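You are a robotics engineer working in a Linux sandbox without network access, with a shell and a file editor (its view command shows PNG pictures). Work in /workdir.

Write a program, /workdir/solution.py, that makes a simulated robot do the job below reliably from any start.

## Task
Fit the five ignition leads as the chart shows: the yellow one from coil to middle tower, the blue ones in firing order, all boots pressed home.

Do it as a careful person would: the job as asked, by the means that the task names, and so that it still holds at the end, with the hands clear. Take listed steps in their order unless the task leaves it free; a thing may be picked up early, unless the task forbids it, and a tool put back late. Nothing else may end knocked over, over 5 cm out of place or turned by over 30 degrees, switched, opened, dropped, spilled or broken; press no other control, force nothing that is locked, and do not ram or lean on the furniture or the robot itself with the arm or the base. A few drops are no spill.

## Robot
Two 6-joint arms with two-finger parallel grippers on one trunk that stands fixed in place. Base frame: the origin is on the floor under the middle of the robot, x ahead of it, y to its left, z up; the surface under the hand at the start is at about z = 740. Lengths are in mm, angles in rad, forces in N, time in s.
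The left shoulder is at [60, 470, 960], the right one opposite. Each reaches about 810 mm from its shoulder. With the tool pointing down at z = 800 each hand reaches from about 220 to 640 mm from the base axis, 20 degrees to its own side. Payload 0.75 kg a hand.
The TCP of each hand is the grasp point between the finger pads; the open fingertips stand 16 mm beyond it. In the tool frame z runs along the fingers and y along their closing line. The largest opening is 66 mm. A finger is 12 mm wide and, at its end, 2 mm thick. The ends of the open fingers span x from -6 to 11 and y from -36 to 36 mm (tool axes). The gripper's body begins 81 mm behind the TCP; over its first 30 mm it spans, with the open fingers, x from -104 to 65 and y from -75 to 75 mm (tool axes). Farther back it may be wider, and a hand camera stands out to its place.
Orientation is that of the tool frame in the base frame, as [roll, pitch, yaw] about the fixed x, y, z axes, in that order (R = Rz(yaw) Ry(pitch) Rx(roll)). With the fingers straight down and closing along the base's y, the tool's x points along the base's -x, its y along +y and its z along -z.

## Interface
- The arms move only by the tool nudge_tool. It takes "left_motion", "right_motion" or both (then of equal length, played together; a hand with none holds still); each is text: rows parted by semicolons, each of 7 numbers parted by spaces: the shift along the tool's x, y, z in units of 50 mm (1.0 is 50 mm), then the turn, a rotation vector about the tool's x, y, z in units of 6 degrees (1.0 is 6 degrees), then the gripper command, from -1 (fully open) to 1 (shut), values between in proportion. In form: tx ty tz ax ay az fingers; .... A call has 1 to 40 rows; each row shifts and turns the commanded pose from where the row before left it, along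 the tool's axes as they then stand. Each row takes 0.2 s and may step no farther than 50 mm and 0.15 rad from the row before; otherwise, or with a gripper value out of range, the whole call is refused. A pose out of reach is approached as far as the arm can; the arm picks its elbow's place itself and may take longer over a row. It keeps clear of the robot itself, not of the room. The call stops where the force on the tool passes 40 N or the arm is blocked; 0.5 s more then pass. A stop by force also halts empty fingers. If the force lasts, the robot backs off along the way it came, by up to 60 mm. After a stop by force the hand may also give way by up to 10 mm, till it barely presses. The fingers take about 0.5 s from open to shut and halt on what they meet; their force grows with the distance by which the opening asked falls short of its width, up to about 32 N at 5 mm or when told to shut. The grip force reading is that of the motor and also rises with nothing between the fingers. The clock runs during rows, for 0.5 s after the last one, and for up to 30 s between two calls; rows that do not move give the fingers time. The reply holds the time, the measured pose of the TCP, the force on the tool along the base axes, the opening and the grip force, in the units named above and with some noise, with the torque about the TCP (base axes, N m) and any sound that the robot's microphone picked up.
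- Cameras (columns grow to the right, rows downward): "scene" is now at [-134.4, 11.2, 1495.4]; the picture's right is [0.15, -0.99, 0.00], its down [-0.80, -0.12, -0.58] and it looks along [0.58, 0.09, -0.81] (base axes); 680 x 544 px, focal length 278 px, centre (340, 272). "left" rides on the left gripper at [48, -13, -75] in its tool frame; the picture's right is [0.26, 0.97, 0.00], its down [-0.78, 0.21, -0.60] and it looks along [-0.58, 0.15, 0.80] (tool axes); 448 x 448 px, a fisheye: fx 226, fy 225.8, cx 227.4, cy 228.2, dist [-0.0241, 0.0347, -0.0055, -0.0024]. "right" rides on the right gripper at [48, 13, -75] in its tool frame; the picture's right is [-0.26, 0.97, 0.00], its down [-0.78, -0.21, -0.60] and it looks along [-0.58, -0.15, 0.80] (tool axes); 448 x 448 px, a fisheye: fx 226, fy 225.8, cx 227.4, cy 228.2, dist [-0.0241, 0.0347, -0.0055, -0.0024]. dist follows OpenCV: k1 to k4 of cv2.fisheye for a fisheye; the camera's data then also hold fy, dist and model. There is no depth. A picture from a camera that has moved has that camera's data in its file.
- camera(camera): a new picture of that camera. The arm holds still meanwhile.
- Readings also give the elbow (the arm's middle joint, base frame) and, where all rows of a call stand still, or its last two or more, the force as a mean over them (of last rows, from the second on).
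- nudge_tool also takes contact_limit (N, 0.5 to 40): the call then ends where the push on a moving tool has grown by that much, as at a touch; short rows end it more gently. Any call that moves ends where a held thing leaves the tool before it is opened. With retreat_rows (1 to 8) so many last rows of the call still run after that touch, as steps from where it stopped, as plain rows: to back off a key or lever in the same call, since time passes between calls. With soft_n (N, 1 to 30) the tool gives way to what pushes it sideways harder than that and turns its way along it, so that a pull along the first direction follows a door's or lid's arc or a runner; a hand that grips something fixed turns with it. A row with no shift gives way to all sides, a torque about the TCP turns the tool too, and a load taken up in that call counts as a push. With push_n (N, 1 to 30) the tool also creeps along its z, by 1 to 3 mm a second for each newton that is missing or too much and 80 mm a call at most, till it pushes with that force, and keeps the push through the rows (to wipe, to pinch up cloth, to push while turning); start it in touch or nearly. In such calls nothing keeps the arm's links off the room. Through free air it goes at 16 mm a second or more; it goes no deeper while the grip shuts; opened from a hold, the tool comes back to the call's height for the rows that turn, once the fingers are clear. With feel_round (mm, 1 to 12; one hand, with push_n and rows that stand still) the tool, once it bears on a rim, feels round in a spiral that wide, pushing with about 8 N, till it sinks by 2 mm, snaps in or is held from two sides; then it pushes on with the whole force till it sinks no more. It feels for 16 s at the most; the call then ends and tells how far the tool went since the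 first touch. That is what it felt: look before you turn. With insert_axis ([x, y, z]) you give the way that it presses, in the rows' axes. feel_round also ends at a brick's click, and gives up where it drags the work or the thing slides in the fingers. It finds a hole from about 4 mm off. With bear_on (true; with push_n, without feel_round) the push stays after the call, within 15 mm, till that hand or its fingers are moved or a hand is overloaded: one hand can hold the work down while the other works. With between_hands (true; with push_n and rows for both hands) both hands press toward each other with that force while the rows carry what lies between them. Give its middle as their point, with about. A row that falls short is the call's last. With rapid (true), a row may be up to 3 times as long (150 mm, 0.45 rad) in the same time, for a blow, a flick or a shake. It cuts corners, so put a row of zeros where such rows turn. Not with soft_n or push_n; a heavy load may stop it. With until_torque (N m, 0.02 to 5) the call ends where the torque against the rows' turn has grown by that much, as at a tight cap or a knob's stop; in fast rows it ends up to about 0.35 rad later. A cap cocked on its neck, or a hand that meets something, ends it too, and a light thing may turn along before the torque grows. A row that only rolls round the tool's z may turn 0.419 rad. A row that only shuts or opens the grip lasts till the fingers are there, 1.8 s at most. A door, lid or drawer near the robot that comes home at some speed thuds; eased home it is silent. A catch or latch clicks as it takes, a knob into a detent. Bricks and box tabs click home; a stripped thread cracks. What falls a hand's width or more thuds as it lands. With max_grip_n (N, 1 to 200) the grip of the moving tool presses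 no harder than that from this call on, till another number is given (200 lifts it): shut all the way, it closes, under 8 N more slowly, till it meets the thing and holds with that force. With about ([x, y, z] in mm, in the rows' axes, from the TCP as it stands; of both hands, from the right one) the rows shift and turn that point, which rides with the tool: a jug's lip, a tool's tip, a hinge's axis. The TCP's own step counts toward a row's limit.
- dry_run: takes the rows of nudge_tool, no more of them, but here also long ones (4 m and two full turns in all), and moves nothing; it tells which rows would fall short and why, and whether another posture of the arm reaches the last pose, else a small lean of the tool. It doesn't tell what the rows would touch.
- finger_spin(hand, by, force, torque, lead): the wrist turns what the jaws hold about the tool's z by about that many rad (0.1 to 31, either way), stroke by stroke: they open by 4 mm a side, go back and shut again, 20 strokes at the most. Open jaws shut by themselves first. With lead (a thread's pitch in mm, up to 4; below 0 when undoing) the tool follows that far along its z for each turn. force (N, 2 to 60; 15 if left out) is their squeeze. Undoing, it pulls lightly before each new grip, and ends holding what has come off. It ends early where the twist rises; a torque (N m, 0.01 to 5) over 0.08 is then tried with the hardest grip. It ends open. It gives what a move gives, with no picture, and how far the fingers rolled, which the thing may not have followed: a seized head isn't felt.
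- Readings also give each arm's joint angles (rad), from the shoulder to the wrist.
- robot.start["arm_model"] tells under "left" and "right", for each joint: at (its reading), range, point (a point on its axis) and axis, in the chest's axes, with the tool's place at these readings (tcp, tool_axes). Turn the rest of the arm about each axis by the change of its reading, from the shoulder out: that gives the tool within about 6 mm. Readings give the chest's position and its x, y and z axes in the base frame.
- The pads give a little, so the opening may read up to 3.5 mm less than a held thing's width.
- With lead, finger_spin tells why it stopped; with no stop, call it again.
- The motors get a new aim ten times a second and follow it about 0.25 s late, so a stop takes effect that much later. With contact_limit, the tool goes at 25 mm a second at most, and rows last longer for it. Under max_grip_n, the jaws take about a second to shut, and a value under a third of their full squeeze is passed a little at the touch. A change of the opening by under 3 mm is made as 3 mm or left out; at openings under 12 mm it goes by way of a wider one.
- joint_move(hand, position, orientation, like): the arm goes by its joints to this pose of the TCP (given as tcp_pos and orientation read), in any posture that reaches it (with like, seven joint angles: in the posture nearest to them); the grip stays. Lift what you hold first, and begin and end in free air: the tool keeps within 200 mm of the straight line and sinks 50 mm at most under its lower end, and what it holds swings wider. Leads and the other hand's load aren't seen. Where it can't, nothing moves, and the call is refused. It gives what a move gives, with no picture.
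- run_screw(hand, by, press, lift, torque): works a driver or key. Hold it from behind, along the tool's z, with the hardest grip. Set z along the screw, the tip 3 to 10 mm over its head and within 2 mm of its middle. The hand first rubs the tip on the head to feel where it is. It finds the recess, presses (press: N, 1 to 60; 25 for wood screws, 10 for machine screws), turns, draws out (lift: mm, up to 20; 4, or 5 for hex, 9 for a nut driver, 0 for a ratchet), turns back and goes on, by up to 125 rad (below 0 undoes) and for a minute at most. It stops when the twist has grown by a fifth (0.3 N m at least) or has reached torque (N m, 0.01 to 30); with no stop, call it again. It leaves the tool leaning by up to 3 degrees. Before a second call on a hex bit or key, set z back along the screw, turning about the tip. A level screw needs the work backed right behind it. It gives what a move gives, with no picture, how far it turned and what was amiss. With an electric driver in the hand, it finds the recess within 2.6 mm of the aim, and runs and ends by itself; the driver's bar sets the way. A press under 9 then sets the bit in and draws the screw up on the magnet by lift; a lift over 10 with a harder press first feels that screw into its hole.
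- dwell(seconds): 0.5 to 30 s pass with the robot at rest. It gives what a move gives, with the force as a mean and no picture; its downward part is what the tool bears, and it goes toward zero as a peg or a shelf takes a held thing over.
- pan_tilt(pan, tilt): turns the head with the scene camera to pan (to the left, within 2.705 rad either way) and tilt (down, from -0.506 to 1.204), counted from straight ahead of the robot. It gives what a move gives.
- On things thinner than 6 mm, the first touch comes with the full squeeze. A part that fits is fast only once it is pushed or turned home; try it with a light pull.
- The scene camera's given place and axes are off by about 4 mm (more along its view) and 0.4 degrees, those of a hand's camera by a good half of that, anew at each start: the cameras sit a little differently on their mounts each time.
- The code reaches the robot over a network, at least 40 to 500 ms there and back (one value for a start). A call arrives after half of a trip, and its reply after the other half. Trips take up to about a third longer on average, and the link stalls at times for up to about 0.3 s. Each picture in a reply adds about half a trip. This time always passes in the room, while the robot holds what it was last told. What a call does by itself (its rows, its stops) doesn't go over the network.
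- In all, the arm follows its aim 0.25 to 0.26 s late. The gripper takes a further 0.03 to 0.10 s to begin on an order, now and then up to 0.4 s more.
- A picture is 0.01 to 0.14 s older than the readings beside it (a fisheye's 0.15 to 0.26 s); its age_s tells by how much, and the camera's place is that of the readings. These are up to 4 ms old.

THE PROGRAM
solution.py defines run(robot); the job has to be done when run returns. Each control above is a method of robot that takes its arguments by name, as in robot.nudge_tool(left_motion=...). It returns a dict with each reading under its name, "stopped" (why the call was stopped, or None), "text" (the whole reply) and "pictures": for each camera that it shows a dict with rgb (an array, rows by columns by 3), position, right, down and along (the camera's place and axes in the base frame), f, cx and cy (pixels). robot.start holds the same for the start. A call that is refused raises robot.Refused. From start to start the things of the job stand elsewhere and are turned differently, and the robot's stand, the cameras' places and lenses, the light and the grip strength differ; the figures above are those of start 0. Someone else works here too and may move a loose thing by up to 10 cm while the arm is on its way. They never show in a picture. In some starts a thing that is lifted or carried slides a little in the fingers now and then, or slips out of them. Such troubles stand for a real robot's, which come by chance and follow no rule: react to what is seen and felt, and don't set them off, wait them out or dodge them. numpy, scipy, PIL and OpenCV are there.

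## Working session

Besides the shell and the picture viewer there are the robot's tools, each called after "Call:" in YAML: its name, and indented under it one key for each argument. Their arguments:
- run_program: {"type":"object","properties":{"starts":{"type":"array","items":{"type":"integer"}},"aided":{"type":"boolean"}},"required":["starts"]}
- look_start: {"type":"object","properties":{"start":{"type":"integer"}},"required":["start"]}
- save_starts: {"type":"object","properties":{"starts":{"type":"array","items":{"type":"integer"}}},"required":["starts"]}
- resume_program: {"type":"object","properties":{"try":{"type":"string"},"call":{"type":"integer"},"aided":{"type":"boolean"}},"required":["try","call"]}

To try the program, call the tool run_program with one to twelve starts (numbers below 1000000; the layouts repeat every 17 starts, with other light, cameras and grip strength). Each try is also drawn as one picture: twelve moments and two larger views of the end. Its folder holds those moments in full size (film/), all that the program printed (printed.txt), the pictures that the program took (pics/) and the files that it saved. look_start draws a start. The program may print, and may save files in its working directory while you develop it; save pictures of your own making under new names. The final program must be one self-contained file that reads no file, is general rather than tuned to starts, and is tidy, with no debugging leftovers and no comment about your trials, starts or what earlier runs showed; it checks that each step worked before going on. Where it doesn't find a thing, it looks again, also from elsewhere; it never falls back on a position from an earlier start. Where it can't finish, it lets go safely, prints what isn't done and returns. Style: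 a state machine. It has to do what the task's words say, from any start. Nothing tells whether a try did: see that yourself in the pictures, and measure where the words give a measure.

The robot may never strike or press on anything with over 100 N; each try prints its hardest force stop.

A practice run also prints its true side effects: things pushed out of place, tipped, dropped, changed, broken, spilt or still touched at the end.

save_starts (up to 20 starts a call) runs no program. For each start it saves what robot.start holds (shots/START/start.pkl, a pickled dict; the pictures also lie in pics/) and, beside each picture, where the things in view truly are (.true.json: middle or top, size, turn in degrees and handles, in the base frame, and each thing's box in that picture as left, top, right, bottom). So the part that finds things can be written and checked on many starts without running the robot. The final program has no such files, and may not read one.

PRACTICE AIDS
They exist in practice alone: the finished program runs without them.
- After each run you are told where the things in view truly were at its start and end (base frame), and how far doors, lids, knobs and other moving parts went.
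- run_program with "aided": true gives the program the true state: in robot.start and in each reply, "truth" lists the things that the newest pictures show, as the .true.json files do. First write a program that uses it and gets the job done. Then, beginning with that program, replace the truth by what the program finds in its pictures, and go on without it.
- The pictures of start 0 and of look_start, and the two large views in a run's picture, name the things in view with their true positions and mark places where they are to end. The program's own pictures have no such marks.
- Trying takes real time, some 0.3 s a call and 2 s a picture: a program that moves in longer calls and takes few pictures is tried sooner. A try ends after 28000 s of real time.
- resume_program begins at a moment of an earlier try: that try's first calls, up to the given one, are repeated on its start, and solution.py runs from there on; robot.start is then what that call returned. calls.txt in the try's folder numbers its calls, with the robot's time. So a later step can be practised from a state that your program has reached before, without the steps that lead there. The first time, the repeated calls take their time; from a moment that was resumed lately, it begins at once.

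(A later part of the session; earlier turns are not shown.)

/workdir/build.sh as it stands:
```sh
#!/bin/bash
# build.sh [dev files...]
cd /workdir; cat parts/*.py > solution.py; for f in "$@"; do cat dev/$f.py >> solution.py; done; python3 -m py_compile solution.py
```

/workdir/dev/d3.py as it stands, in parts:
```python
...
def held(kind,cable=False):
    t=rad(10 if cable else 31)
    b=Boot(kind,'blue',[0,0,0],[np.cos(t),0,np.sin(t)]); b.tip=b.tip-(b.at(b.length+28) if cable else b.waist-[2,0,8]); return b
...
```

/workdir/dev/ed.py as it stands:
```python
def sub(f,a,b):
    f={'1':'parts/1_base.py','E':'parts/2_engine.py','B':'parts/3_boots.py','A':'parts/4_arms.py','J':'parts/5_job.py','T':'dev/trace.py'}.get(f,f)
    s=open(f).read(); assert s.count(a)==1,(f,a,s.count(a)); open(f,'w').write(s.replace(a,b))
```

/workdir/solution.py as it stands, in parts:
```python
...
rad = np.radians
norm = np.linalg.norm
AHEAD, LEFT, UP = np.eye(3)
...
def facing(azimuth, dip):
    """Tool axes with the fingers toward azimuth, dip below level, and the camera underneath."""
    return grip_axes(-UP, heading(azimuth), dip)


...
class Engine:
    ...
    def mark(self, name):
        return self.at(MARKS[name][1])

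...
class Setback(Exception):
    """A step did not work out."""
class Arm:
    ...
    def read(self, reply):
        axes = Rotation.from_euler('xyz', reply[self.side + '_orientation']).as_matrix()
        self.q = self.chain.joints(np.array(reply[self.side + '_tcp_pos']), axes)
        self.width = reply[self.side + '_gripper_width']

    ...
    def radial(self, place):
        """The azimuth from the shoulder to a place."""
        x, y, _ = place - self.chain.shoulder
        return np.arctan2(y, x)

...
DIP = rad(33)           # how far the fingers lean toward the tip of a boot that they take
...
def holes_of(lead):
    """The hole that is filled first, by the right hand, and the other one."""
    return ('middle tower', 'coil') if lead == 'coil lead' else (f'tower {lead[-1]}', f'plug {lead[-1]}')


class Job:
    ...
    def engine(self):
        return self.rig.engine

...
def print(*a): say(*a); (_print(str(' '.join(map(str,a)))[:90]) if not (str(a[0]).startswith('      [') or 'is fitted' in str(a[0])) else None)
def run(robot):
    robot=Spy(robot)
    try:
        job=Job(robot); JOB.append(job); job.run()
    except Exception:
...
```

```bash
cd /workdir && sed -n 331,650p parts/5_job.py
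```

```text
        place, axes, lower = self.dangle()
        self.rig.follow({self.holder: self.holder.path(place, axes, .6),
                         arm: arm.path(*arm.holding(lower.tip, arm.outward(lower.tip), lower.axis), .6)})
        self.let_go(arm)

    def turn_over(self):
        """Hangs the lead from the other hand, so that the first can take its end anew."""
        self.let_hang(self.holder)
        return self.catch

    # ------------------------------------------------------------ into the holes

    def approach(self, arm, hole):
        """The azimuth from which an arm best comes to a hole; None if it cannot."""
        wish = rad(70) if hole == 'coil' else 0.
        best, waist = (.04, None), self.engine.mark(hole) + 18 * UP
        for azimuth in wish + rad(np.arange(-30, 31, 5)):
            slack = min(arm.slack(waist + height * UP, facing(azimuth, DIP)) for height in (-25, 50))
            inward = arm.sign * (azimuth - arm.radial(waist)) < 0
            if inward == bool(wish):
                best = max(best, (min(slack, .3) * (1 - .3 * abs(azimuth - wish)), azimuth), key=lambda pair: pair[0])
        return best[1]

    def carry(self):
        """Brings both ends before their holes."""
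        first, second = holes_of(self.lead)
        if self.passes_on():
            tip = self.engine.at((-75, 140, 835))
            azimuth = self.left.outward(tip)
        else:
            tip, azimuth = self.engine.mark(second) + (-40, 45, 45), self.approach(self.left, second)
        self.rig.follow({self.left: self.left.path(*self.left.holding(tip, azimuth), .7),
                         self.right: self.right.path(*self.right.holding(self.engine.mark(first) + (-60, 0, 55),
                                                                         self.approach(self.right, first)), .7)})
        return self.seat_first

    def gauge(self, arm):
        """Measures how the boot sits in the fingers; gives the picture."""
        view = self.rig.look(arm)
        boot = find_held(arm.held, view.from_tool(*arm.pose(view.posture)))
        if boot.likeness < .3:
            raise Setback(f'the boot is not to be made out in the {arm.side} fingers')
        if boot.likeness > .45:
            arm.held = boot
        if not arm.holds_well():
            raise Setback(f'the boot has shifted too far in the {arm.side} fingers')
        return view

    def feel_in(self, arm, mouth, azimuth, spread):
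        """Sets the boot's nose down on the likeliest places for a hole till it sinks in; tells if it did.

        The nearer the hole, the lower the rounded nose comes to rest: so each touch tells where to try next.
        """
        rig, radius, steps = self.rig, arm.held.nose_radius, np.arange(-6, 6.1, .25)
        spots = grid(steps, steps, steps[::2] / 2).reshape(len(steps), len(steps), -1, 3)
        odds = (1 + norm((spots + .5 * UP) / (1.1, .8, .9) / spread, axis=-1) ** 2 / 3) ** -3
        spots = mouth + spots @ about_z(azimuth).T
        for _ in range(10):
            aim = spots.mean(2).reshape(-1, 3)[cv2.GaussianBlur(odds.sum(2), (0, 0), 3).argmax()]
            rig.settle(arm, *arm.holding(aim + 3 * UP, azimuth))
            for depth, force, due in ((1, 0, -9), (5, 0, 1.8), (9, 3, 2.2), (10, 9, 6.5)):
                rig.nudge(arm, *arm.holding(aim - depth * UP, azimuth), -force * UP)
                tip = arm.boot().tip
                if mouth[2] - tip[2] > 6.5:
                    return True
                if mouth[2] - tip[2] < due:
                    break
            gap = norm(across(tip - spots, UP), axis=-1)
            sag = radius - np.sqrt(radius ** 2 - np.clip(radius + .3 - gap, 0, radius) ** 2)
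            odds *= .08 + np.exp(-((spots[..., 2] - tip[2] - sag) / .6) ** 2)
            odds *= 1 - .8 * np.exp(-gap ** 4)
            rig.nudge(arm, *arm.holding(aim + 4 * UP, azimuth))
        return False

    def push(self, arm, azimuth, forces):
        """Pushes the boot down till it clicks, with the next of the forces whenever it does not give."""
        rig, forces = self.rig, list(forces)
        tip = start = arm.boot().tip
        try:
            while forces and not rig.clicked and tip[2] > start[2] - arm.held.nose:
                rig.nudge(arm, *arm.holding(np.r_[start[:2], tip[2] - 3], azimuth), -forces[0] * UP)
                last, tip = tip, arm.boot().tip
                if tip[2] > last[2] - 2:
                    forces.pop(0)
        except Setback:
            if not arm.holds_well():
                raise
        rig.relax(arm, -(4 if rig.clicked else 1) * UP)

    def press_home(self, arm, hole, azimuth, rounds):
        """Presses a boot that is in its hole till it clicks, which it does only when it stands straight.

        After each push the fingers open, so that it can right itself.  Tells whether it clicked.
        """
        rig, home = self.rig, self.fitted(hole).tip[2]
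        try:
            for count in range(rounds):
                self.push(arm, azimuth, PUSHES[:5 + count])
                boot = arm.boot()
                rig.jaws(arm, 2 * boot.radius + 6)
                if rig.clicked:
                    break
                boot.tip[2] = max(boot.tip[2], home)
                rig.settle(arm, *arm.holding(boot.tip, azimuth), 1)
                self.grip(arm, boot)
        except Setback:
            if not rig.clicked:
                raise
        clicked, rig.clicked = rig.clicked, False
        return clicked

    def fitted(self, hole):
        """A boot as it stands when it is home in a hole."""
        colour = 'yellow' if hole in holes_of('coil lead') else 'blue'
        boot = Boot('plug' if hole.startswith('plug') else 'tower', colour, self.engine.mark(hole), -UP)
        boot.tip[2] -= boot.nose
        return boot

    def confirm(self, hole, views):
        """Strikes a hole off the seated ones if a view shows a gap where its boot should stand."""
        if min(self.fitted(hole).cover(view) for view in views) < .5:
            self.seated.remove(hole)
            raise Setback(f'the boot has come out of {hole}')

    def seat(self, arm, hole):
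        """Steers the held boot into a hole, presses it home and lets go."""
        rig, mark, azimuth = self.rig, self.engine.mark(hole), self.approach(arm, hole)
        mouth, rig.clicked = mark, False
        for height, spread in ((42, 1), (30, 2)):
            rig.move(arm, *arm.holding(mouth + height * UP, azimuth), .7, rest=1)
            view = self.gauge(arm)
            for _, place in self.engine.spots(view, hole, 5)[:1]:
                mouth = mark + across(place - mark, unit(place - view.place))
            rig.move(arm, *arm.holding(mouth + 10 * UP, azimuth), .5)
            if self.feel_in(arm, mouth, azimuth, spread):
                break
        else:
            raise Setback(f'the boot does not go into {hole}')
        if not self.press_home(arm, hole, azimuth, 5):
            raise Setback(f'the boot did not click into {hole}')
        self.seated.append(hole)
        self.strikes = 0
        self.let_go(arm)
        self.confirm(hole, [rig.look(arm)])

    def seat_first(self):
        self.seat(self.right, holes_of(self.lead)[0])
        if self.passes_on():
            return self.pass_on
        self.park(self.right)
        return self.seat_second

    def pass_on(self):
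        """The right hand takes the boot that hangs under the left fingers."""
        rig, left, right = self.rig, self.left, self.right
        tip = self.engine.at((-120, 80, 835))
        azimuth = max(right.radial(tip) + rad(45), rad(80))
        rig.move(right, self.engine.at((-150, -70, 960)), right.pose()[1])
        rig.move(right, self.engine.at((-150, -70, 930)), facing(azimuth, DIP))
        rig.move(left, *left.holding(tip, left.outward(tip)), .5)
        boot = self.find_hanging(right, left.boot(), azimuth, 25)
        if boot is None:
            raise Setback('the boot under the left fingers is not to be seen')
        self.take(right, boot, azimuth)
        self.let_go(left)
        self.park(left)
        return self.seat_second

    def seat_second(self):
        hole, arm = holes_of(self.lead)[1], self.busy[-1]
        if hole == 'coil':
            self.rig.move(arm, *arm.holding(self.engine.at((-95, -60, 880)), self.approach(arm, hole)), .6)
        self.seat(arm, hole)
        return self.choose

    def inspect(self):
        """Looks at all ten boots once more, and takes the hands away."""
        for arm in self.rig.arms:
            arm.opening, views = 66, []
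            for pose in INSPECTION[arm.side]:
                self.rig.move(arm, *self.within_reach(arm, *pose), .7, rest=1)
                views.append(self.rig.look(arm))
            self.park(arm)
            for hole in self.seated:
                if hole.startswith('plug') == (arm is self.left):
                    self.confirm(hole, views)
        if self.rig.popped:
            return self.choose
        print('all five leads are fitted')
        return None

    # ------------------------------------------------------------ after a setback

    def recover(self):
        """Finds out what the hands still hold, draws them clear, and goes on from there."""
        rig = self.rig
        rig.call('dwell', seconds=1)
        for arm in self.busy:
            if arm.width < 2:
                arm.held = None
        for arm in rig.arms:
            if not arm.held:
                rig.jaws(arm, max(arm.opening, 32))
            place, axes = arm.pose()
            if place[2] < 930:
                with contextlib.suppress(Setback):
                    rig.back_off(arm, 45 * UP if arm.held else -60 * axes[:, 2])
        if not self.surveyed:
            return self.survey
        if not self.busy:
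            return self.choose
        if self.landing and self.strikes <= 2:
            return self.draw_in
        if self.strikes > 2 or not all(arm.holds_well() for arm in self.busy):
            return self.lay_down
        if self.plugged:
            if len(self.busy) == 2:
                self.let_go(self.left)
                self.park(self.left)
            return self.pass_on if self.left.held and self.passes_on() else self.seat_second
        if len(self.busy) == 2:
            return self.carry
        self.holder = self.busy[0]
        self.park(rig.other(self.holder))
        return self.lay_down if self.holder.has_cable else self.hang

    def laid(self, arm, way, y):
        """The pose in which an arm's boot is just over the table, pointing a way, with its cable beginning at y."""
        axes = grip_axes(way, -UP, rad(25))
        root = axes @ arm.held.at(arm.held.length)
        return np.array([self.lane, y - root[1], self.engine.table + 28]), axes

    def lay_down(self):
        """Puts down what the hands hold, stretched out along the table, to begin this lead afresh."""
        rig, length = self.rig, CABLES[self.lead]
        if len(self.busy) == 2:
            if self.plugged:
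                self.let_go(self.left)
            else:
                self.let_hang(self.left if self.right.holds_well() else self.right)
        arm, = self.busy
        self.park(rig.other(arm))
        if self.plugged:
            tip = self.engine.at(min(.8 * length, 260) * heading(arm.sign * rad(130)) + 785 * UP)
            for height in (110, 0):
                rig.move(arm, *arm.holding(tip + height * UP, arm.outward(tip), .4 * arm.sign * LEFT - UP), .5)
        elif self.owner(arm.held, arm) is arm:
            self.lift(arm)
            rig.move(arm, *self.laid(arm, arm.sign * LEFT, arm.sign * (length + 10)), .4)
        else:
            place, axes = self.laid(arm, -arm.sign * LEFT, 20 * arm.sign)
            for height in (120, 0):
                rig.move(arm, place + height * UP, axes, .5)
        self.let_go(arm)
        self.strikes = 0
        return self.choose

    def take_seated(self, hole):
        """Takes hold of the boot that stands in a hole; gives the arm that has it and its azimuth."""
        arm = self.left if hole.startswith('plug') and self.approach(self.left, hole) is not None else self.right
        boot, azimuth = self.fitted(hole), self.approach(arm, hole)
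        arm.opening = 2 * boot.radius + 16
        self.rig.move(arm, boot.waist - 70 * heading(azimuth) + 45 * UP, facing(azimuth, DIP), rest=1)
        self.confirm(hole, [self.rig.look(arm)])
        self.take(arm, boot, azimuth)
        return arm, azimuth

    def press_again(self):
        """Presses the seated boots once more, the last first, till the one that has come loose clicks."""
        self.rig.popped = False
        for hole in self.seated[::-1]:
            arm, azimuth = self.take_seated(hole)
            try:
                clicked = self.press_home(arm, hole, azimuth, 2)
                self.let_go(arm)
            finally:
                arm.held = None
            self.park(arm)
            if clicked:
                break
        return self.choose

    def unplug(self):
        """Pulls out the one seated boot of the lead, to get hold of its loose end again."""
        rig, hole = self.rig, self.plugged
        arm, _ = self.take_seated(hole)
        self.holder, self.landing, rig.clicked = arm, None, True
        place, axes = arm.pose()
        for force in PUSHES:
            if rig.nudge(arm, place + 4 * UP, axes, force * UP)[2] > place[2] + 10:
                break
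        else:
            rig.relax(arm)
            self.let_go(arm)
            raise Setback(f'the boot does not come out of {hole}')
        self.seated.remove(hole)
        rig.back_off(arm, (place[2] + 70 - arm.pose()[0][2]) * UP)
        self.gauge(arm)
        return self.hang

    def give_up(self):
        """Lets go of everything, takes the hands away and tells what is left."""
        steps = [self.lay_down] * bool(self.busy) + [lambda arm=arm: self.rig.jaws(arm, 40) for arm in self.rig.arms]
        for step in steps + [lambda arm=arm: self.park(arm) for arm in self.rig.arms]:
            try:
                step()
            except Setback as trouble:
                print(f'give_up: {trouble}')
        print('not done:', ', '.join(self.todo) or 'the last check')
        return None


def run(robot):
    Job(robot).run()
```

```bash
cd /workdir && rm -rf parts_bak8 && cp -r parts parts_bak8 && PYTHONPATH=dev python3 - <<'EOF'
from ed import sub
sub('J', '''    def approach(self, arm, hole):
        """The azimuth from which an arm best comes to a hole; None if it cannot."""
        wish = rad(70) if hole == 'coil' else 0.
        best, waist = (.04, None), self.engine.mark(hole) + 18 * UP
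        for azimuth in wish + rad(np.arange(-30, 31, 5)):
            slack = min(arm.slack(waist + height * UP, facing(azimuth, DIP)) for height in (-25, 50))
            inward = arm.sign * (azimuth - arm.radial(waist)) < 0
            if inward == bool(wish):
                best = max(best, (min(slack, .3) * (1 - .3 * abs(azimuth - wish)), azimuth), key=lambda pair: pair[0])
        return best[1]
''', '''    def approaches(self, arm, hole):
        """The azimuths from which an arm can come to a hole, each with its worth."""
        wish = rad(70) if hole == 'coil' else 0.
        ways, waist = {}, self.engine.mark(hole) + 18 * UP
        for azimuth in wish + rad(np.arange(-30, 31, 5)):
            slack = min(arm.slack(waist + height * UP, facing(azimuth, DIP)) for height in (-25, 50))
            worth = min(slack, .3) * (1 - .3 * abs(azimuth - wish))
            inward = arm.sign * (azimuth - arm.radial(waist)) < 0
            if inward == bool(wish) and worth > .04:
                ways[azimuth] = worth
        return ways

    def approach(self, arm, hole):
        """The azimuth from which an arm best comes to a hole."""
        ways = self.approaches(arm, hole)
        if not ways:
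            raise Setback(f'{hole} is out of the {arm.side} arm\\'s reach')
        return max(ways, key=ways.get)
''')
sub('J', "return self.lead == 'coil lead' or self.approach(self.left, holes_of(self.lead)[1]) is None",
         "return self.lead == 'coil lead' or not self.approaches(self.left, holes_of(self.lead)[1])")
sub('J', "arm = self.left if hole.startswith('plug') and self.approach(self.left, hole) is not None else self.right",
         "arm = self.left if hole.startswith('plug') and self.approaches(self.left, hole) else self.right")
sub('J', '''        self.rig.popped = False
        for hole in self.seated[::-1]:''', '''        self.rig.popped = self.rig.clicked = False
        for hole in self.seated[::-1]:''')
EOF
grep -n "approach(" dev/*.py | head; ./build.sh && awk 'length > 120 {print FILENAME": "FNR": "length}' solution.py; python3 -m pyflakes solution.py 2>&1 | head; cat dev/hooks.py dev/trace.py
```

```text
dev/bend.py:7:        az=J.approach(a,h)
dev/d1.py:8:az=j.approach(L,'plug 1'); print(np.degrees(az), np.degrees(j.approach(R,'tower 1')))
dev/d5.py:11:            az=j.approach(a,h)
dev/trace.py:43:def _seat0(s,a,h): az=s.approach(a,h); s.now=h,az; say('   seat',h,round(np.degrees(az))); s.rig.clicked=False
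dev/x5.py:10:    az=self.approach(arm,'coil',rad(70)); m=self.engine.mark('coil')
solution.py: 299: 128
solution.py: 300: 125
solution.py: 473: 121
solution.py: 706: 122
python3.13: No module named pyflakes

# ======== development only
import pickle, time
np.set_printoptions(precision=2, suppress=True, linewidth=220)
LOG = []
class Spy:
    def __init__(s, robot): s.r = robot; s.start = robot.start; s.Refused = robot.Refused; s.n = 0; s.truth = robot.start.get('truth'); s.t = 0
    def __getattr__(s, name):
        f = getattr(s.r, name)
        def call(**kw):
            r = f(**kw); s.n += 1; s.last = r if 't' in r else getattr(s, 'last', None); s.t = r.get('t', s.t)
            if name == 'camera': s.truth = r.get('truth')
            extra = [l for l in r['text'].split('\n') if not l.startswith(('left_', 'right_', 'chest', 'head', 't:', 'stops so')) and 'joints allow' not in l]
            if extra and name != 'camera': print('      [%d]' % s.n, extra)
            return r
        return call
    def boots(s):
        t = s.truth; t = t['things'] if isinstance(t, dict) else (t or [])
        return [b for b in t if 'boot' in b['name']]
def keep(tag, view, **kw):
    d = dict(view.__dict__); d['rgb'] = view.rgb.astype(np.uint8)
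    LOG.append(dict(tag=tag, view={k: v for k, v in d.items() if k in ('rgb', 'place', 'axes', 'focal', 'centre', 'fisheye', 'posture')}, **kw))
def save(): pickle.dump(LOG, open('log.pkl', 'wb'))

def truth_near(robot,p):
    B=robot.boots()
    if not B: return None
    b=min(B,key=lambda b:norm(np.array(b['centre'])-p)); return b['centre'],b['yaw'],b['tilt']
OUT=[]
def say(*a): OUT.append(' '.join(str(x) for x in a))
def wrap(cls,name,after=None,before=None):
    f=getattr(cls,name) if cls else globals()[name]
    def g(*a,**k):
        if before: before(*a,**k)
        r=f(*a,**k)
        if after: after(r,*a,**k)
        return r
    g.__name__=name
    if cls: setattr(cls,name,g)
    else: globals()[name]=g
def bk(b): return dict(tip=b.tip.copy(),axis=b.axis.copy(),kind=b.kind,colour=b.colour,likeness=b.likeness)
def pitch(b): return round(float(np.degrees(np.arctan2(b.axis[2],b.axis[0]))),1)
for n in ('survey choose pick draw_in hang catch turn_over carry seat_first pass_on seat_second recover press_again unplug lay_down inspect give_up').split():
    if hasattr(Job,n): wrap(Job,n,before=lambda s,n=n: say('==',n,s.todo[:1],'call',s.rig.robot.n,'t',s.rig.robot.t))
wrap(Job,'choose',lambda r,s: r and r.__name__=='pick' and say('   chose',s.holder.side,s.target.kind,s.target.waist,np.degrees(s.pick_slant(s.holder,s.target)),'landing',s.landing and s.landing.waist))
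wrap(Job,'confirm',before=lambda s,h,V: (say('   stands',h,[round(float(s.fitted(h).cover(v)),2) for v in V]),[keep('stands',v,hole=h,E=s.engine.state.copy(),**bk(s.fitted(h))) for v in V if len(V)==1 or h in('plug 1','coil')]))
wrap(Job,'table_map',lambda r,s: keep('scene',r.view,boots=[bk(b) for b in r.boots],n=s.rig.robot.n))
wrap(None,'find_lying',lambda r,b,v,*a: (say('   lying',r.waist,round(r.likeness,2),'crowd',round(float(crowding(v[0],r)),2)),keep('lying',v[0],**bk(r))))
wrap(Job,'grip',lambda r,s,a,*x: say('   grip',a.side,a.width,a.held.waist,pitch(a.held)))
wrap(Rig,'look',lambda r,s,a: setattr(s,'lastview',r))
wrap(Job,'watch',lambda r,s,a,b,*x: (say('   watch',r[0].waist-b.waist,round(r[0].likeness,2)),keep('watch',r[1],**bk(r[0]))))
wrap(Job,'find_hanging',lambda r,s,a,b,*x: r and (say('   hung',r.waist-b.waist,r.axis,round(r.likeness,2),truth_near(s.rig.robot,r.waist)),keep('hung',s.rig.lastview,**bk(r))))
wrap(None,'find_held',lambda r,b,v: (say('   gauge',r.tip,pitch(r),round(r.likeness,2)),keep('held',v,**bk(r))))
wrap(Job,'gauge',lambda r,s,a: setattr(r,'gauged',1))
def _nudge(r,s,a,p,ax,force=(0,0,0)):
    now=getattr(JOB[0],'now',None); at=about_z(-now[1])@(a.boot().tip-s.engine.mark(now[0])) if now and a.held else ''
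    say('      nudge miss',r-p,'F',-force[2],s.robot.last[a.side+'_contact_force'],at,'click' if s.clicked else '')
JOB=[]; FR=[]
def _send(r,s,aims,rest=0):
    for a in aims: FR.append((a.side,a.q.copy(),s.robot.last[a.side+'_contact_force']))
wrap(Rig,'follow',_send)
wrap(Job,'push',before=lambda s,a,az,f: len(f)>5 and say('   again',len(f)))
wrap(Job,'feel_in',lambda r,s,a,*x: say('   feel_in',r,'nudges',s.rig.robot.n-s.n0),before=lambda s,*x: setattr(s,'n0',s.rig.robot.n))
wrap(Job,'recover',before=lambda s: (setattr(s,'now',None),say('   bends',[round(np.degrees(a.q[2]-a.chain.bend)) for a in s.rig.arms],[(a.pose()[0],a.width) for a in s.rig.arms]),keep('scene',s.rig.scene(),boots=[],after='trouble')))
wrap(Rig,'nudge',_nudge)
def _seat0(s,a,h): az=s.approach(a,h); s.now=h,az; say('   seat',h,round(np.degrees(az))); s.rig.clicked=False
wrap(Job,'seat',before=_seat0)
def _letgo(s,a):
    if getattr(s,'now',None) and s.now[0] in s.seated:
        h,az=s.now; s.now=None; d=a.boot().tip-s.engine.mark(h); say('   SEATED',h,a.side,'tip-hole along/side/z',about_z(-az)@d,'axis',about_z(-az)@a.boot().axis)
wrap(Job,'let_go',before=_letgo)
_print=print
def print(*a): say(*a); (_print(str(' '.join(map(str,a)))[:90]) if not (str(a[0]).startswith('      [') or 'is fitted' in str(a[0])) else None)
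def run(robot):
    robot=Spy(robot)
    try:
        job=Job(robot); JOB.append(job); job.run()
    except Exception:
        import traceback; print(traceback.format_exc())
    keep('scene',job.rig.scene(),boots=[],n=robot.n)
    LOG.append(dict(tag='fr',fr=FR)); save(); open('trace.txt','w').write('\n'.join(OUT))

wrap(Engine,'spots',lambda r,s,v,n,reach: getattr(v,'gauged',0) and say('   spot',n,[(round(float(l),2),p-s.mark(n)) for l,p in r[:1]]))
for n in ('hang','carry','seat_first','pass_on','seat_second'): wrap(Job,n,lambda r,s,n=n: keep('scene',s.rig.scene(),boots=[],after=n))
PATIENCE=8
```

```bash
cd /workdir && for n in 299 300 473 706; do sed -n "${n}p" solution.py; done; PYTHONPATH=dev python3 - <<'EOF'
from ed import sub
sub('E', '''            shift = [(a - c) / (2 * (a - 2 * b + c) - 1e-9) for a, b, c in (likeness[i - 1:i + 2, j], likeness[i, j - 1:j + 2])]
            found.append((likeness[i, j], self.mark(name) + pitch * ((i - half + shift[0]) * u + (j - half + shift[1]) * v)))
''', '''            a, b, c = np.transpose([likeness[i - 1:i + 2, j], likeness[i, j - 1:j + 2]])
            shift = np.array([i, j]) - half + (a - c) / (2 * (a - 2 * b + c) - 1e-9)
            found.append((likeness[i, j], self.mark(name) + pitch * (shift[0] * u + shift[1] * v)))
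''')
sub('B', '''        hit = np.minimum(weight * norm(points - view.place, axis=1) / view.focal[0] / .6, 1) * np.exp(-(shift / .6) ** 2)
''', '''        strength = weight * norm(points - view.place, axis=1) / view.focal[0]
        hit = np.minimum(strength / .6, 1) * np.exp(-(shift / .6) ** 2)
''')
sub('A', '''        return (abs(self.width - self.held_width) < 2.5
                and (self.has_cable or -7 < self.held.waist[0] < 14 and rad(17) < np.arcsin(self.held.axis[2]) < rad(50)))
''', '''        placed = -7 < self.held.waist[0] < 14 and rad(17) < np.arcsin(self.held.axis[2]) < rad(50)
        return abs(self.width - self.held_width) < 2.5 and (placed or self.has_cable)
''')
EOF
./build.sh && awk 'length > 120 {print FILENAME": "FNR": "length}' solution.py; tail -c 200 parts/2_engine.py | od -c | tail -3; grep -n -B3 "^# -----" solution.py | head -50
```

```text
            shift = [(a - c) / (2 * (a - 2 * b + c) - 1e-9) for a, b, c in (likeness[i - 1:i + 2, j], likeness[i, j - 1:j + 2])]
            found.append((likeness[i, j], self.mark(name) + pitch * ((i - half + shift[0]) * u + (j - half + shift[1]) * v)))
        hit = np.minimum(weight * norm(points - view.place, axis=1) / view.focal[0] / .6, 1) * np.exp(-(shift / .6) ** 2)
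                and (self.has_cable or -7 < self.held.waist[0] < 14 and rad(17) < np.arcsin(self.held.axis[2]) < rad(50)))
0000260   e   s   t   )       i   f       b   e   s   t   [   i   ]    
0000300   >       .   1   }  \n  \n  \n
0000310
23-AHEAD, LEFT, UP = np.eye(3)
24-
25-
26:# ---------------------------------------------------------------- geometry
--
182-    return np.clip((value - low) / (high - low), 0, 1).astype(np.float32)
183-
184-
185:# ---------------------------------------------------------------- the engine
--
326-        return {spots[i][0]: seen[i] @ view.axes for i in np.argsort(best) if best[i] > .1}
327-
328-
329:# ---------------------------------------------------------------- boots and leads
--
631-    spots = grid(np.arange(-7, 8, 2.), (boot.radius + np.array([4., 7, 10])))
632-    points = boot.waist - 4 * UP + spots[:, :1] * boot.axis + np.multiply.outer([-1, 1], spots[:, 1:] * side)
633-    return np.max([view.sample(image, points) for image in tints(view).values()], axis=0).mean(1).max()
634:# ---------------------------------------------------------------- arms and motion
--
935-        misses(least_squares(misses, (now - centre) / spread, max_nfev=12, ftol=1e-4).x)
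936-
937-
938:# ---------------------------------------------------------------- the job
```

```bash
cd /workdir && printf '\n\n' >> parts/3_boots.py && ./build.sh && sed -n 630,638p solution.py && python3 - <<'EOF'
import ast,builtins,sys
src=open('solution.py').read()
t=ast.parse(src)
names={}
for n in ast.walk(t):
    if isinstance(n,(ast.FunctionDef,ast.ClassDef)): names.setdefault(n.name,0)
for n in t.body:
    if isinstance(n,ast.Assign):
        for x in ast.walk(n.targets[0]):
            if isinstance(x,ast.Name): names.setdefault(x.id,0)
for n in ast.walk(t):
    if isinstance(n,ast.Name) and isinstance(n.ctx,ast.Load) and n.id in names: names[n.id]+=1
    if isinstance(n,ast.Attribute) and n.attr in names: names[n.attr]+=1
print([k for k,v in names.items() if not v])
EOF
```

```text
    side = np.cross(UP, boot.axis)
    spots = grid(np.arange(-7, 8, 2.), (boot.radius + np.array([4., 7, 10])))
    points = boot.waist - 4 * UP + spots[:, :1] * boot.axis + np.multiply.outer([-1, 1], spots[:, 1:] * side)
    return np.max([view.sample(image, points) for image in tints(view).values()], axis=0).mean(1).max()


# ---------------------------------------------------------------- arms and motion

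STIFFNESS = np.array([100, 200, 250, 40, 120, 25.])     # N m per rad of each joint
['colour_of', '__init__']
```

Call:
run_program:
  starts: [103,104,105,106,107,108]
  aided: false

```text
start 103: the program ran to its end; ended at 843 s after 516 calls; force stops 0; side effects: none; picture: runs/030_start103/film.png
truly, at the start (base frame, mm): blue plug lead middle [283.0, -73.0, 744.0]; plug boot middle [274.0, 208.0, 749.0], turned -178.0 degrees; tower boot middle [292.0, -347.0, 748.0], turned -178.0 degrees; blue plug lead middle [342.0, 12.0, 744.0]; plug boot middle [376.0, 251.0, 749.0], turned 173.0 degrees; tower boot middle [308.0, -220.0, 748.0], turned 172.0 degrees; blue plug lead middle [358.0, -104.0, 744.0]; plug boot middle [383.0, 136.0, 749.0], turned 169.0 degrees; tower boot middle [351.0, -337.0, 748.0], turned 178.0 degrees; blue plug lead middle [418.0, 141.0, 745.0]; plug boot middle [409.0, 337.0, 749.0], turned -177.0 degrees; tower boot middle [426.0, -47.0, 748.0], turned -177.0 degrees; yellow coil lead middle [412.0, -332.0, 745.0]; tower boot middle [411.0, -188.0, 748.0], turned -180.0 degrees; tower boot middle [413.0, -476.0, 748.0], turned -180.0 degrees
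truly, at the end (base frame, mm): blue plug lead middle [554.0, 19.0, 955.0]; plug boot middle [525.0, 175.0, 821.0], turned -155.0 degrees; tower boot middle [550.0, -155.0, 846.0], turned 23.0 degrees; blue plug lead middle [527.0, -30.0, 946.0]; plug boot middle [525.0, 95.0, 821.0], turned -158.0 degrees; tower boot middle [500.0, -155.0, 846.0], turned 19.0 degrees; blue plug lead middle [551.0, -86.0, 950.0]; plug boot middle [525.0, 15.0, 821.0], turned -169.0 degrees; tower boot middle [550.0, -205.0, 846.0], turned 27.0 degrees; blue plug lead middle [514.0, -133.0, 936.0]; plug boot middle [525.0, -65.0, 821.0], turned 172.0 degrees; tower boot middle [500.0, -205.0, 846.0], turned 23.0 degrees; yellow coil lead middle [524.0, -234.0, 927.0]; tower boot middle [530.0, -292.0, 858.0], turned 57.0 degrees; tower boot middle [525.0, -180.0, 846.0], turned 23.0 degrees
pick: the boot is not where it was seen
all five leads are fitted

start 104: the program ran to its end; ended at 869 s after 533 calls; force stops 0; side effects: none; picture: runs/030_start104/film.png
truly, at the start (base frame, mm): blue plug lead middle [310.0, -32.0, 747.0]; plug boot middle [371.0, 241.0, 750.0], turned 145.0 degrees; tower boot middle [277.0, -303.0, 748.0], turned 175.0 degrees; blue plug lead middle [322.0, 136.0, 744.0]; plug boot middle [332.0, 375.0, 749.0], turned 169.0 degrees; tower boot middle [331.0, -98.0, 748.0], turned 180.0 degrees; blue plug lead middle [350.0, -96.0, 744.0]; plug boot middle [356.0, 145.0, 749.0], turned 176.0 degrees; tower boot middle [344.0, -330.0, 748.0], turned 179.0 degrees; blue plug lead middle [396.0, 201.0, 745.0]; plug boot middle [398.0, 397.0, 749.0], turned 179.0 degrees; tower boot middle [394.0, 12.0, 748.0], turned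 179.0 degrees; yellow coil lead middle [410.0, -206.0, 745.0]; tower boot middle [400.0, -62.0, 748.0], turned -176.0 degrees; tower boot middle [421.0, -350.0, 748.0], turned -176.0 degrees
truly, at the end (base frame, mm): blue plug lead middle [554.0, 68.0, 955.0]; plug boot middle [525.0, 225.0, 821.0], turned -160.0 degrees; tower boot middle [550.0, -105.0, 846.0], turned 23.0 degrees; blue plug lead middle [527.0, 20.0, 946.0]; plug boot middle [525.0, 145.0, 821.0], turned -158.0 degrees; tower boot middle [500.0, -105.0, 846.0], turned 24.0 degrees; blue plug lead middle [551.0, -36.0, 950.0]; plug boot middle [525.0, 65.0, 821.0], turned -158.0 degrees; tower boot middle [550.0, -155.0, 846.0], turned 22.0 degrees; blue plug lead middle [514.0, -83.0, 936.0]; plug boot middle [525.0, -15.0, 821.0], turned -178.0 degrees; tower boot middle [500.0, -155.0, 846.0], turned 22.0 degrees; yellow coil lead middle [543.0, -193.0, 921.0]; tower boot middle [530.0, -242.0, 858.0], turned -83.0 degrees; tower boot middle [525.0, -130.0, 846.0], turned 23.0 degrees
pass_on: the boot under the left fingers is not to be seen
all five leads are fitted

start 105: the program ran to its end; ended at 1061 s after 590 calls; force stops 0; side effects: none; picture: runs/030_start105/film.png
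truly, at the start (base frame, mm): blue plug lead middle [352.0, -140.0, 744.0]; plug boot middle [340.0, 140.0, 749.0], turned -177.0 degrees; tower boot middle [366.0, -414.0, 748.0], turned -176.0 degrees; blue plug lead middle [367.0, 92.0, 744.0]; plug boot middle [369.0, 333.0, 749.0], turned 180.0 degrees; tower boot middle [365.0, -142.0, 748.0], turned 180.0 degrees; blue plug lead middle [424.0, -84.0, 745.0]; plug boot middle [431.0, 155.0, 749.0], turned 171.0 degrees; tower boot middle [472.0, -310.0, 749.0], turned -165.0 degrees; blue plug lead middle [484.0, 129.0, 745.0]; plug boot middle [509.0, 323.0, 749.0], turned 173.0 degrees; tower boot middle [461.0, -59.0, 748.0], turned 173.0 degrees; yellow coil lead middle [466.0, -336.0, 745.0]; tower boot middle [446.0, -193.0, 748.0], turned -171.0 degrees; tower boot middle [486.0, -478.0, 748.0], turned -172.0 degrees
truly, at the end (base frame, mm): blue plug lead middle [603.0, 19.0, 955.0]; plug boot middle [575.0, 175.0, 821.0], turned -156.0 degrees; tower boot middle [600.0, -155.0, 846.0], turned 22.0 degrees; blue plug lead middle [596.0, -94.0, 952.0]; plug boot middle [575.0, 15.0, 821.0], turned -173.0 degrees; tower boot middle [600.0, -205.0, 846.0], turned 22.0 degrees; blue plug lead middle [578.0, -31.0, 946.0]; plug boot middle [575.0, 95.0, 821.0], turned 158.0 degrees; tower boot middle [550.0, -155.0, 846.0], turned 65.0 degrees; blue plug lead middle [565.0, -130.0, 936.0]; plug boot middle [575.0, -65.0, 821.0], turned -178.0 degrees; tower boot middle [550.0, -205.0, 846.0], turned 20.0 degrees; yellow coil lead middle [591.0, -240.0, 924.0]; tower boot middle [580.0, -292.0, 858.0], turned -83.0 degrees; tower boot middle [575.0, -180.0, 846.0], turned 23.0 degrees
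all five leads are fitted

start 106: the program ran to its end; ended at 904 s after 480 calls; force stops 5, the hardest at 42 N; side effects: none; picture: runs/030_start106/film.png
truly, at the start (base frame, mm): blue plug lead middle [308.0, 26.0, 744.0]; plug boot middle [293.0, 307.0, 749.0], turned -177.0 degrees; tower boot middle [324.0, -248.0, 748.0], turned -177.0 degrees; blue plug lead middle [314.0, 237.0, 744.0]; plug boot middle [294.0, 477.0, 749.0], turned -175.0 degrees; tower boot middle [333.0, 3.0, 748.0], turned -175.0 degrees; blue plug lead middle [367.0, 89.0, 744.0]; plug boot middle [384.0, 330.0, 749.0], turned 176.0 degrees; tower boot middle [350.0, -144.0, 748.0], turned 176.0 degrees; blue plug lead middle [411.0, 297.0, 745.0]; plug boot middle [429.0, 492.0, 749.0], turned 175.0 degrees; tower boot middle [394.0, 109.0, 748.0], turned 175.0 degrees; yellow coil lead middle [439.0, -170.0, 745.0]; tower boot middle [422.0, -28.0, 748.0], turned -173.0 degrees; tower boot middle [457.0, -313.0, 748.0], turned -173.0 degrees
truly, at the end (base frame, mm): blue plug lead middle [547.0, 170.0, 956.0]; plug boot middle [525.0, 325.0, 821.0], turned -158.0 degrees; tower boot middle [550.0, -5.0, 846.0], turned 44.0 degrees; blue plug lead middle [548.0, 57.0, 951.0]; plug boot middle [525.0, 165.0, 821.0], turned -157.0 degrees; tower boot middle [550.0, -55.0, 846.0], turned 20.0 degrees; blue plug lead middle [529.0, 129.0, 944.0]; plug boot middle [525.0, 245.0, 821.0], turned -156.0 degrees; tower boot middle [500.0, -5.0, 846.0], turned 37.0 degrees; blue plug lead middle [515.0, 18.0, 936.0]; plug boot middle [525.0, 85.0, 821.0], turned -158.0 degrees; tower boot middle [500.0, -55.0, 846.0], turned 20.0 degrees; yellow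 coil lead middle [539.0, -90.0, 924.0]; tower boot middle [530.0, -142.0, 858.0], turned -90.0 degrees; tower boot middle [525.0, -30.0, 846.0], turned 28.0 degrees
seat_first: stopped in row 3 (right hand): the force on the tool passed its limit at 40 N (the readings are from after the stop); the commanded pose is now the measured one
carry: stopped in row 4 (right hand): the force on the tool passed its limit at 42 N (the readings are from after the stop); the commanded pose is now the measured one
carry: stopped in row 4 (right hand): the force on the tool passed its limit at 40 N (the readings are from after the stop); the commanded pose is now the measured one
all five leads are fitted

start 107: the program ran to its end; ended at 955 s after 542 calls; force stops 3, the hardest at 52 N; side effects: none; picture: runs/030_start107/film.png
truly, at the start (base frame, mm): blue plug lead middle [299.0, -135.0, 744.0]; plug boot middle [286.0, 145.0, 749.0], turned -176.0 degrees; tower boot middle [326.0, -408.0, 748.0], turned -171.0 degrees; blue plug lead middle [362.0, -21.0, 744.0]; plug boot middle [382.0, 219.0, 751.0], turned 176.0 degrees; tower boot middle [350.0, -255.0, 748.0], turned 178.0 degrees; blue plug lead middle [384.0, -124.0, 746.0]; plug boot middle [429.0, 111.0, 750.0], turned 153.0 degrees; tower boot middle [364.0, -357.0, 748.0], turned 176.0 degrees; blue plug lead middle [399.0, 185.0, 745.0]; plug boot middle [378.0, 380.0, 749.0], turned -174.0 degrees; tower boot middle [417.0, -3.0, 748.0], turned -174.0 degrees; yellow coil lead middle [412.0, -284.0, 745.0]; tower boot middle [395.0, -141.0, 748.0], turned -174.0 degrees; tower boot middle [432.0, -426.0, 748.0], turned -172.0 degrees
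truly, at the end (base frame, mm): blue plug lead middle [555.0, 19.0, 955.0]; plug boot middle [525.0, 175.0, 821.0], turned -158.0 degrees; tower boot middle [550.0, -155.0, 846.0], turned 21.0 degrees; blue plug lead middle [529.0, -24.0, 945.0]; plug boot middle [525.0, 95.0, 821.0], turned -158.0 degrees; tower boot middle [500.0, -155.0, 846.0], turned 22.0 degrees; blue plug lead middle [551.0, -86.0, 951.0]; plug boot middle [525.0, 15.0, 821.0], turned -167.0 degrees; tower boot middle [550.0, -205.0, 846.0], turned 22.0 degrees; blue plug lead middle [516.0, -133.0, 936.0]; plug boot middle [525.0, -65.0, 821.0], turned 177.0 degrees; tower boot middle [500.0, -205.0, 846.0], turned 20.0 degrees; yellow coil lead middle [542.0, -244.0, 921.0]; tower boot middle [530.0, -292.0, 858.0], turned -83.0 degrees; tower boot middle [525.0, -180.0, 846.0], turned 22.0 degrees
seat_first: stopped in row 3 (right hand): the force on the tool passed its limit at 40 N (the readings are from after the stop); the commanded pose is now the measured one
carry: stopped in row 3 (right hand): the force on the tool passed its limit at 52 N (the readings are from after the stop); the commanded pose is now the measured one
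all five leads are fitted

start 108: the program ran to its end; ended at 1788 s after 838 calls; force stops 4, the hardest at 80 N; side effects: ig lead4 a on the floor; ig lead4 b on the floor; picture: runs/030_start108/film.png
truly, at the start (base frame, mm): blue plug lead middle [331.0, -86.0, 744.0]; plug boot middle [314.0, 194.0, 749.0], turned -177.0 degrees; tower boot middle [348.0, -360.0, 748.0], turned -176.0 degrees; blue plug lead middle [388.0, 82.0, 744.0]; plug boot middle [395.0, 323.0, 749.0], turned 178.0 degrees; tower boot middle [381.0, -152.0, 748.0], turned 178.0 degrees; blue plug lead middle [405.0, -193.0, 744.0]; plug boot middle [416.0, 48.0, 749.0], turned 177.0 degrees; tower boot middle [394.0, -427.0, 748.0], turned 177.0 degrees; blue plug lead middle [471.0, 107.0, 745.0]; plug boot middle [479.0, 303.0, 749.0], turned 178.0 degrees; tower boot middle [463.0, -82.0, 748.0], turned 178.0 degrees; yellow coil lead middle [486.0, -345.0, 745.0]; tower boot middle [460.0, -203.0, 748.0], turned -169.0 degrees; tower boot middle [513.0, -487.0, 748.0], turned -169.0 degrees
truly, at the end (base frame, mm): blue plug lead middle [606.0, -31.0, 955.0]; plug boot middle [575.0, 125.0, 821.0], turned -157.0 degrees; tower boot middle [600.0, -205.0, 846.0], turned 19.0 degrees; blue plug lead middle [594.0, -145.0, 952.0]; plug boot middle [575.0, -35.0, 821.0], turned 178.0 degrees; tower boot middle [600.0, -255.0, 846.0], turned 13.0 degrees; blue plug lead middle [574.0, -74.0, 946.0]; plug boot middle [575.0, 45.0, 821.0], turned -166.0 degrees; tower boot middle [550.0, -205.0, 846.0], turned 23.0 degrees; blue plug lead middle [986.0, 829.0, 6.0]; plug boot middle [908.0, 976.0, 10.0], turned -119.0 degrees; yellow coil lead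 middle [587.0, -289.0, 926.0]; tower boot middle [580.0, -342.0, 858.0], turned -73.0 degrees; tower boot middle [575.0, -230.0, 846.0], turned 18.0 degrees
pick: stopped in row 7 (left hand): the held thing left the tool; the commanded pose is now the measured one
catch: a pose is out of the left arm's reach
catch: a pose is out of the left arm's reach
catch: a pose is out of the left arm's reach
catch: a pose is out of the left arm's reach
catch: a pose is out of the left arm's reach
catch: a pose is out of the left arm's reach
catch: a pose is out of the left arm's reach
catch: a pose is out of the left arm's reach
catch: a pose is out of the left arm's reach
catch: a pose is out of the left arm's reach
catch: a pose is out of the left arm's reach
catch: a pose is out of the left arm's reach
catch: a pose is out of the left arm's reach
catch: a pose is out of the left arm's reach
catch: a pose is out of the left arm's reach
catch: a pose is out of the left arm's reach
catch: a pose is out of the left arm's reach
catch: a pose is out of the left arm's reach
catch: a pose is out of the left arm's reach
catch: a pose is out of the left arm's reach
catch: the left fingers shut to 0.0 mm, so not on the lead
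lay_down: stopped in row 27 (left hand): the force on the tool passed its limit at 40 N (the readings are from after the stop); the commanded pose is now the measured one
lay_down: stopped in row 6 (left hand): the force on the tool passed its limit at 40 N (the readings are from after the stop); the commanded pose is now the measured one
lay_down: stopped in row 5 (left hand): the force on the tool passed its limit at 40 N (the readings are from after the stop); the commanded pose is now the measured one
lay_down: stopped in row 12 (left hand): the force on the tool passed its limit at 80 N (the readings are from after the stop); the commanded pose is now the measured one
choose: no boot of lead 4 is in sight and in reach
choose: no boot of lead 4 is in sight and in reach
choose: no boot of lead 4 is in sight and in reach
choose: no boot of lead 4 is in sight and in reach
not done: lead 4
```

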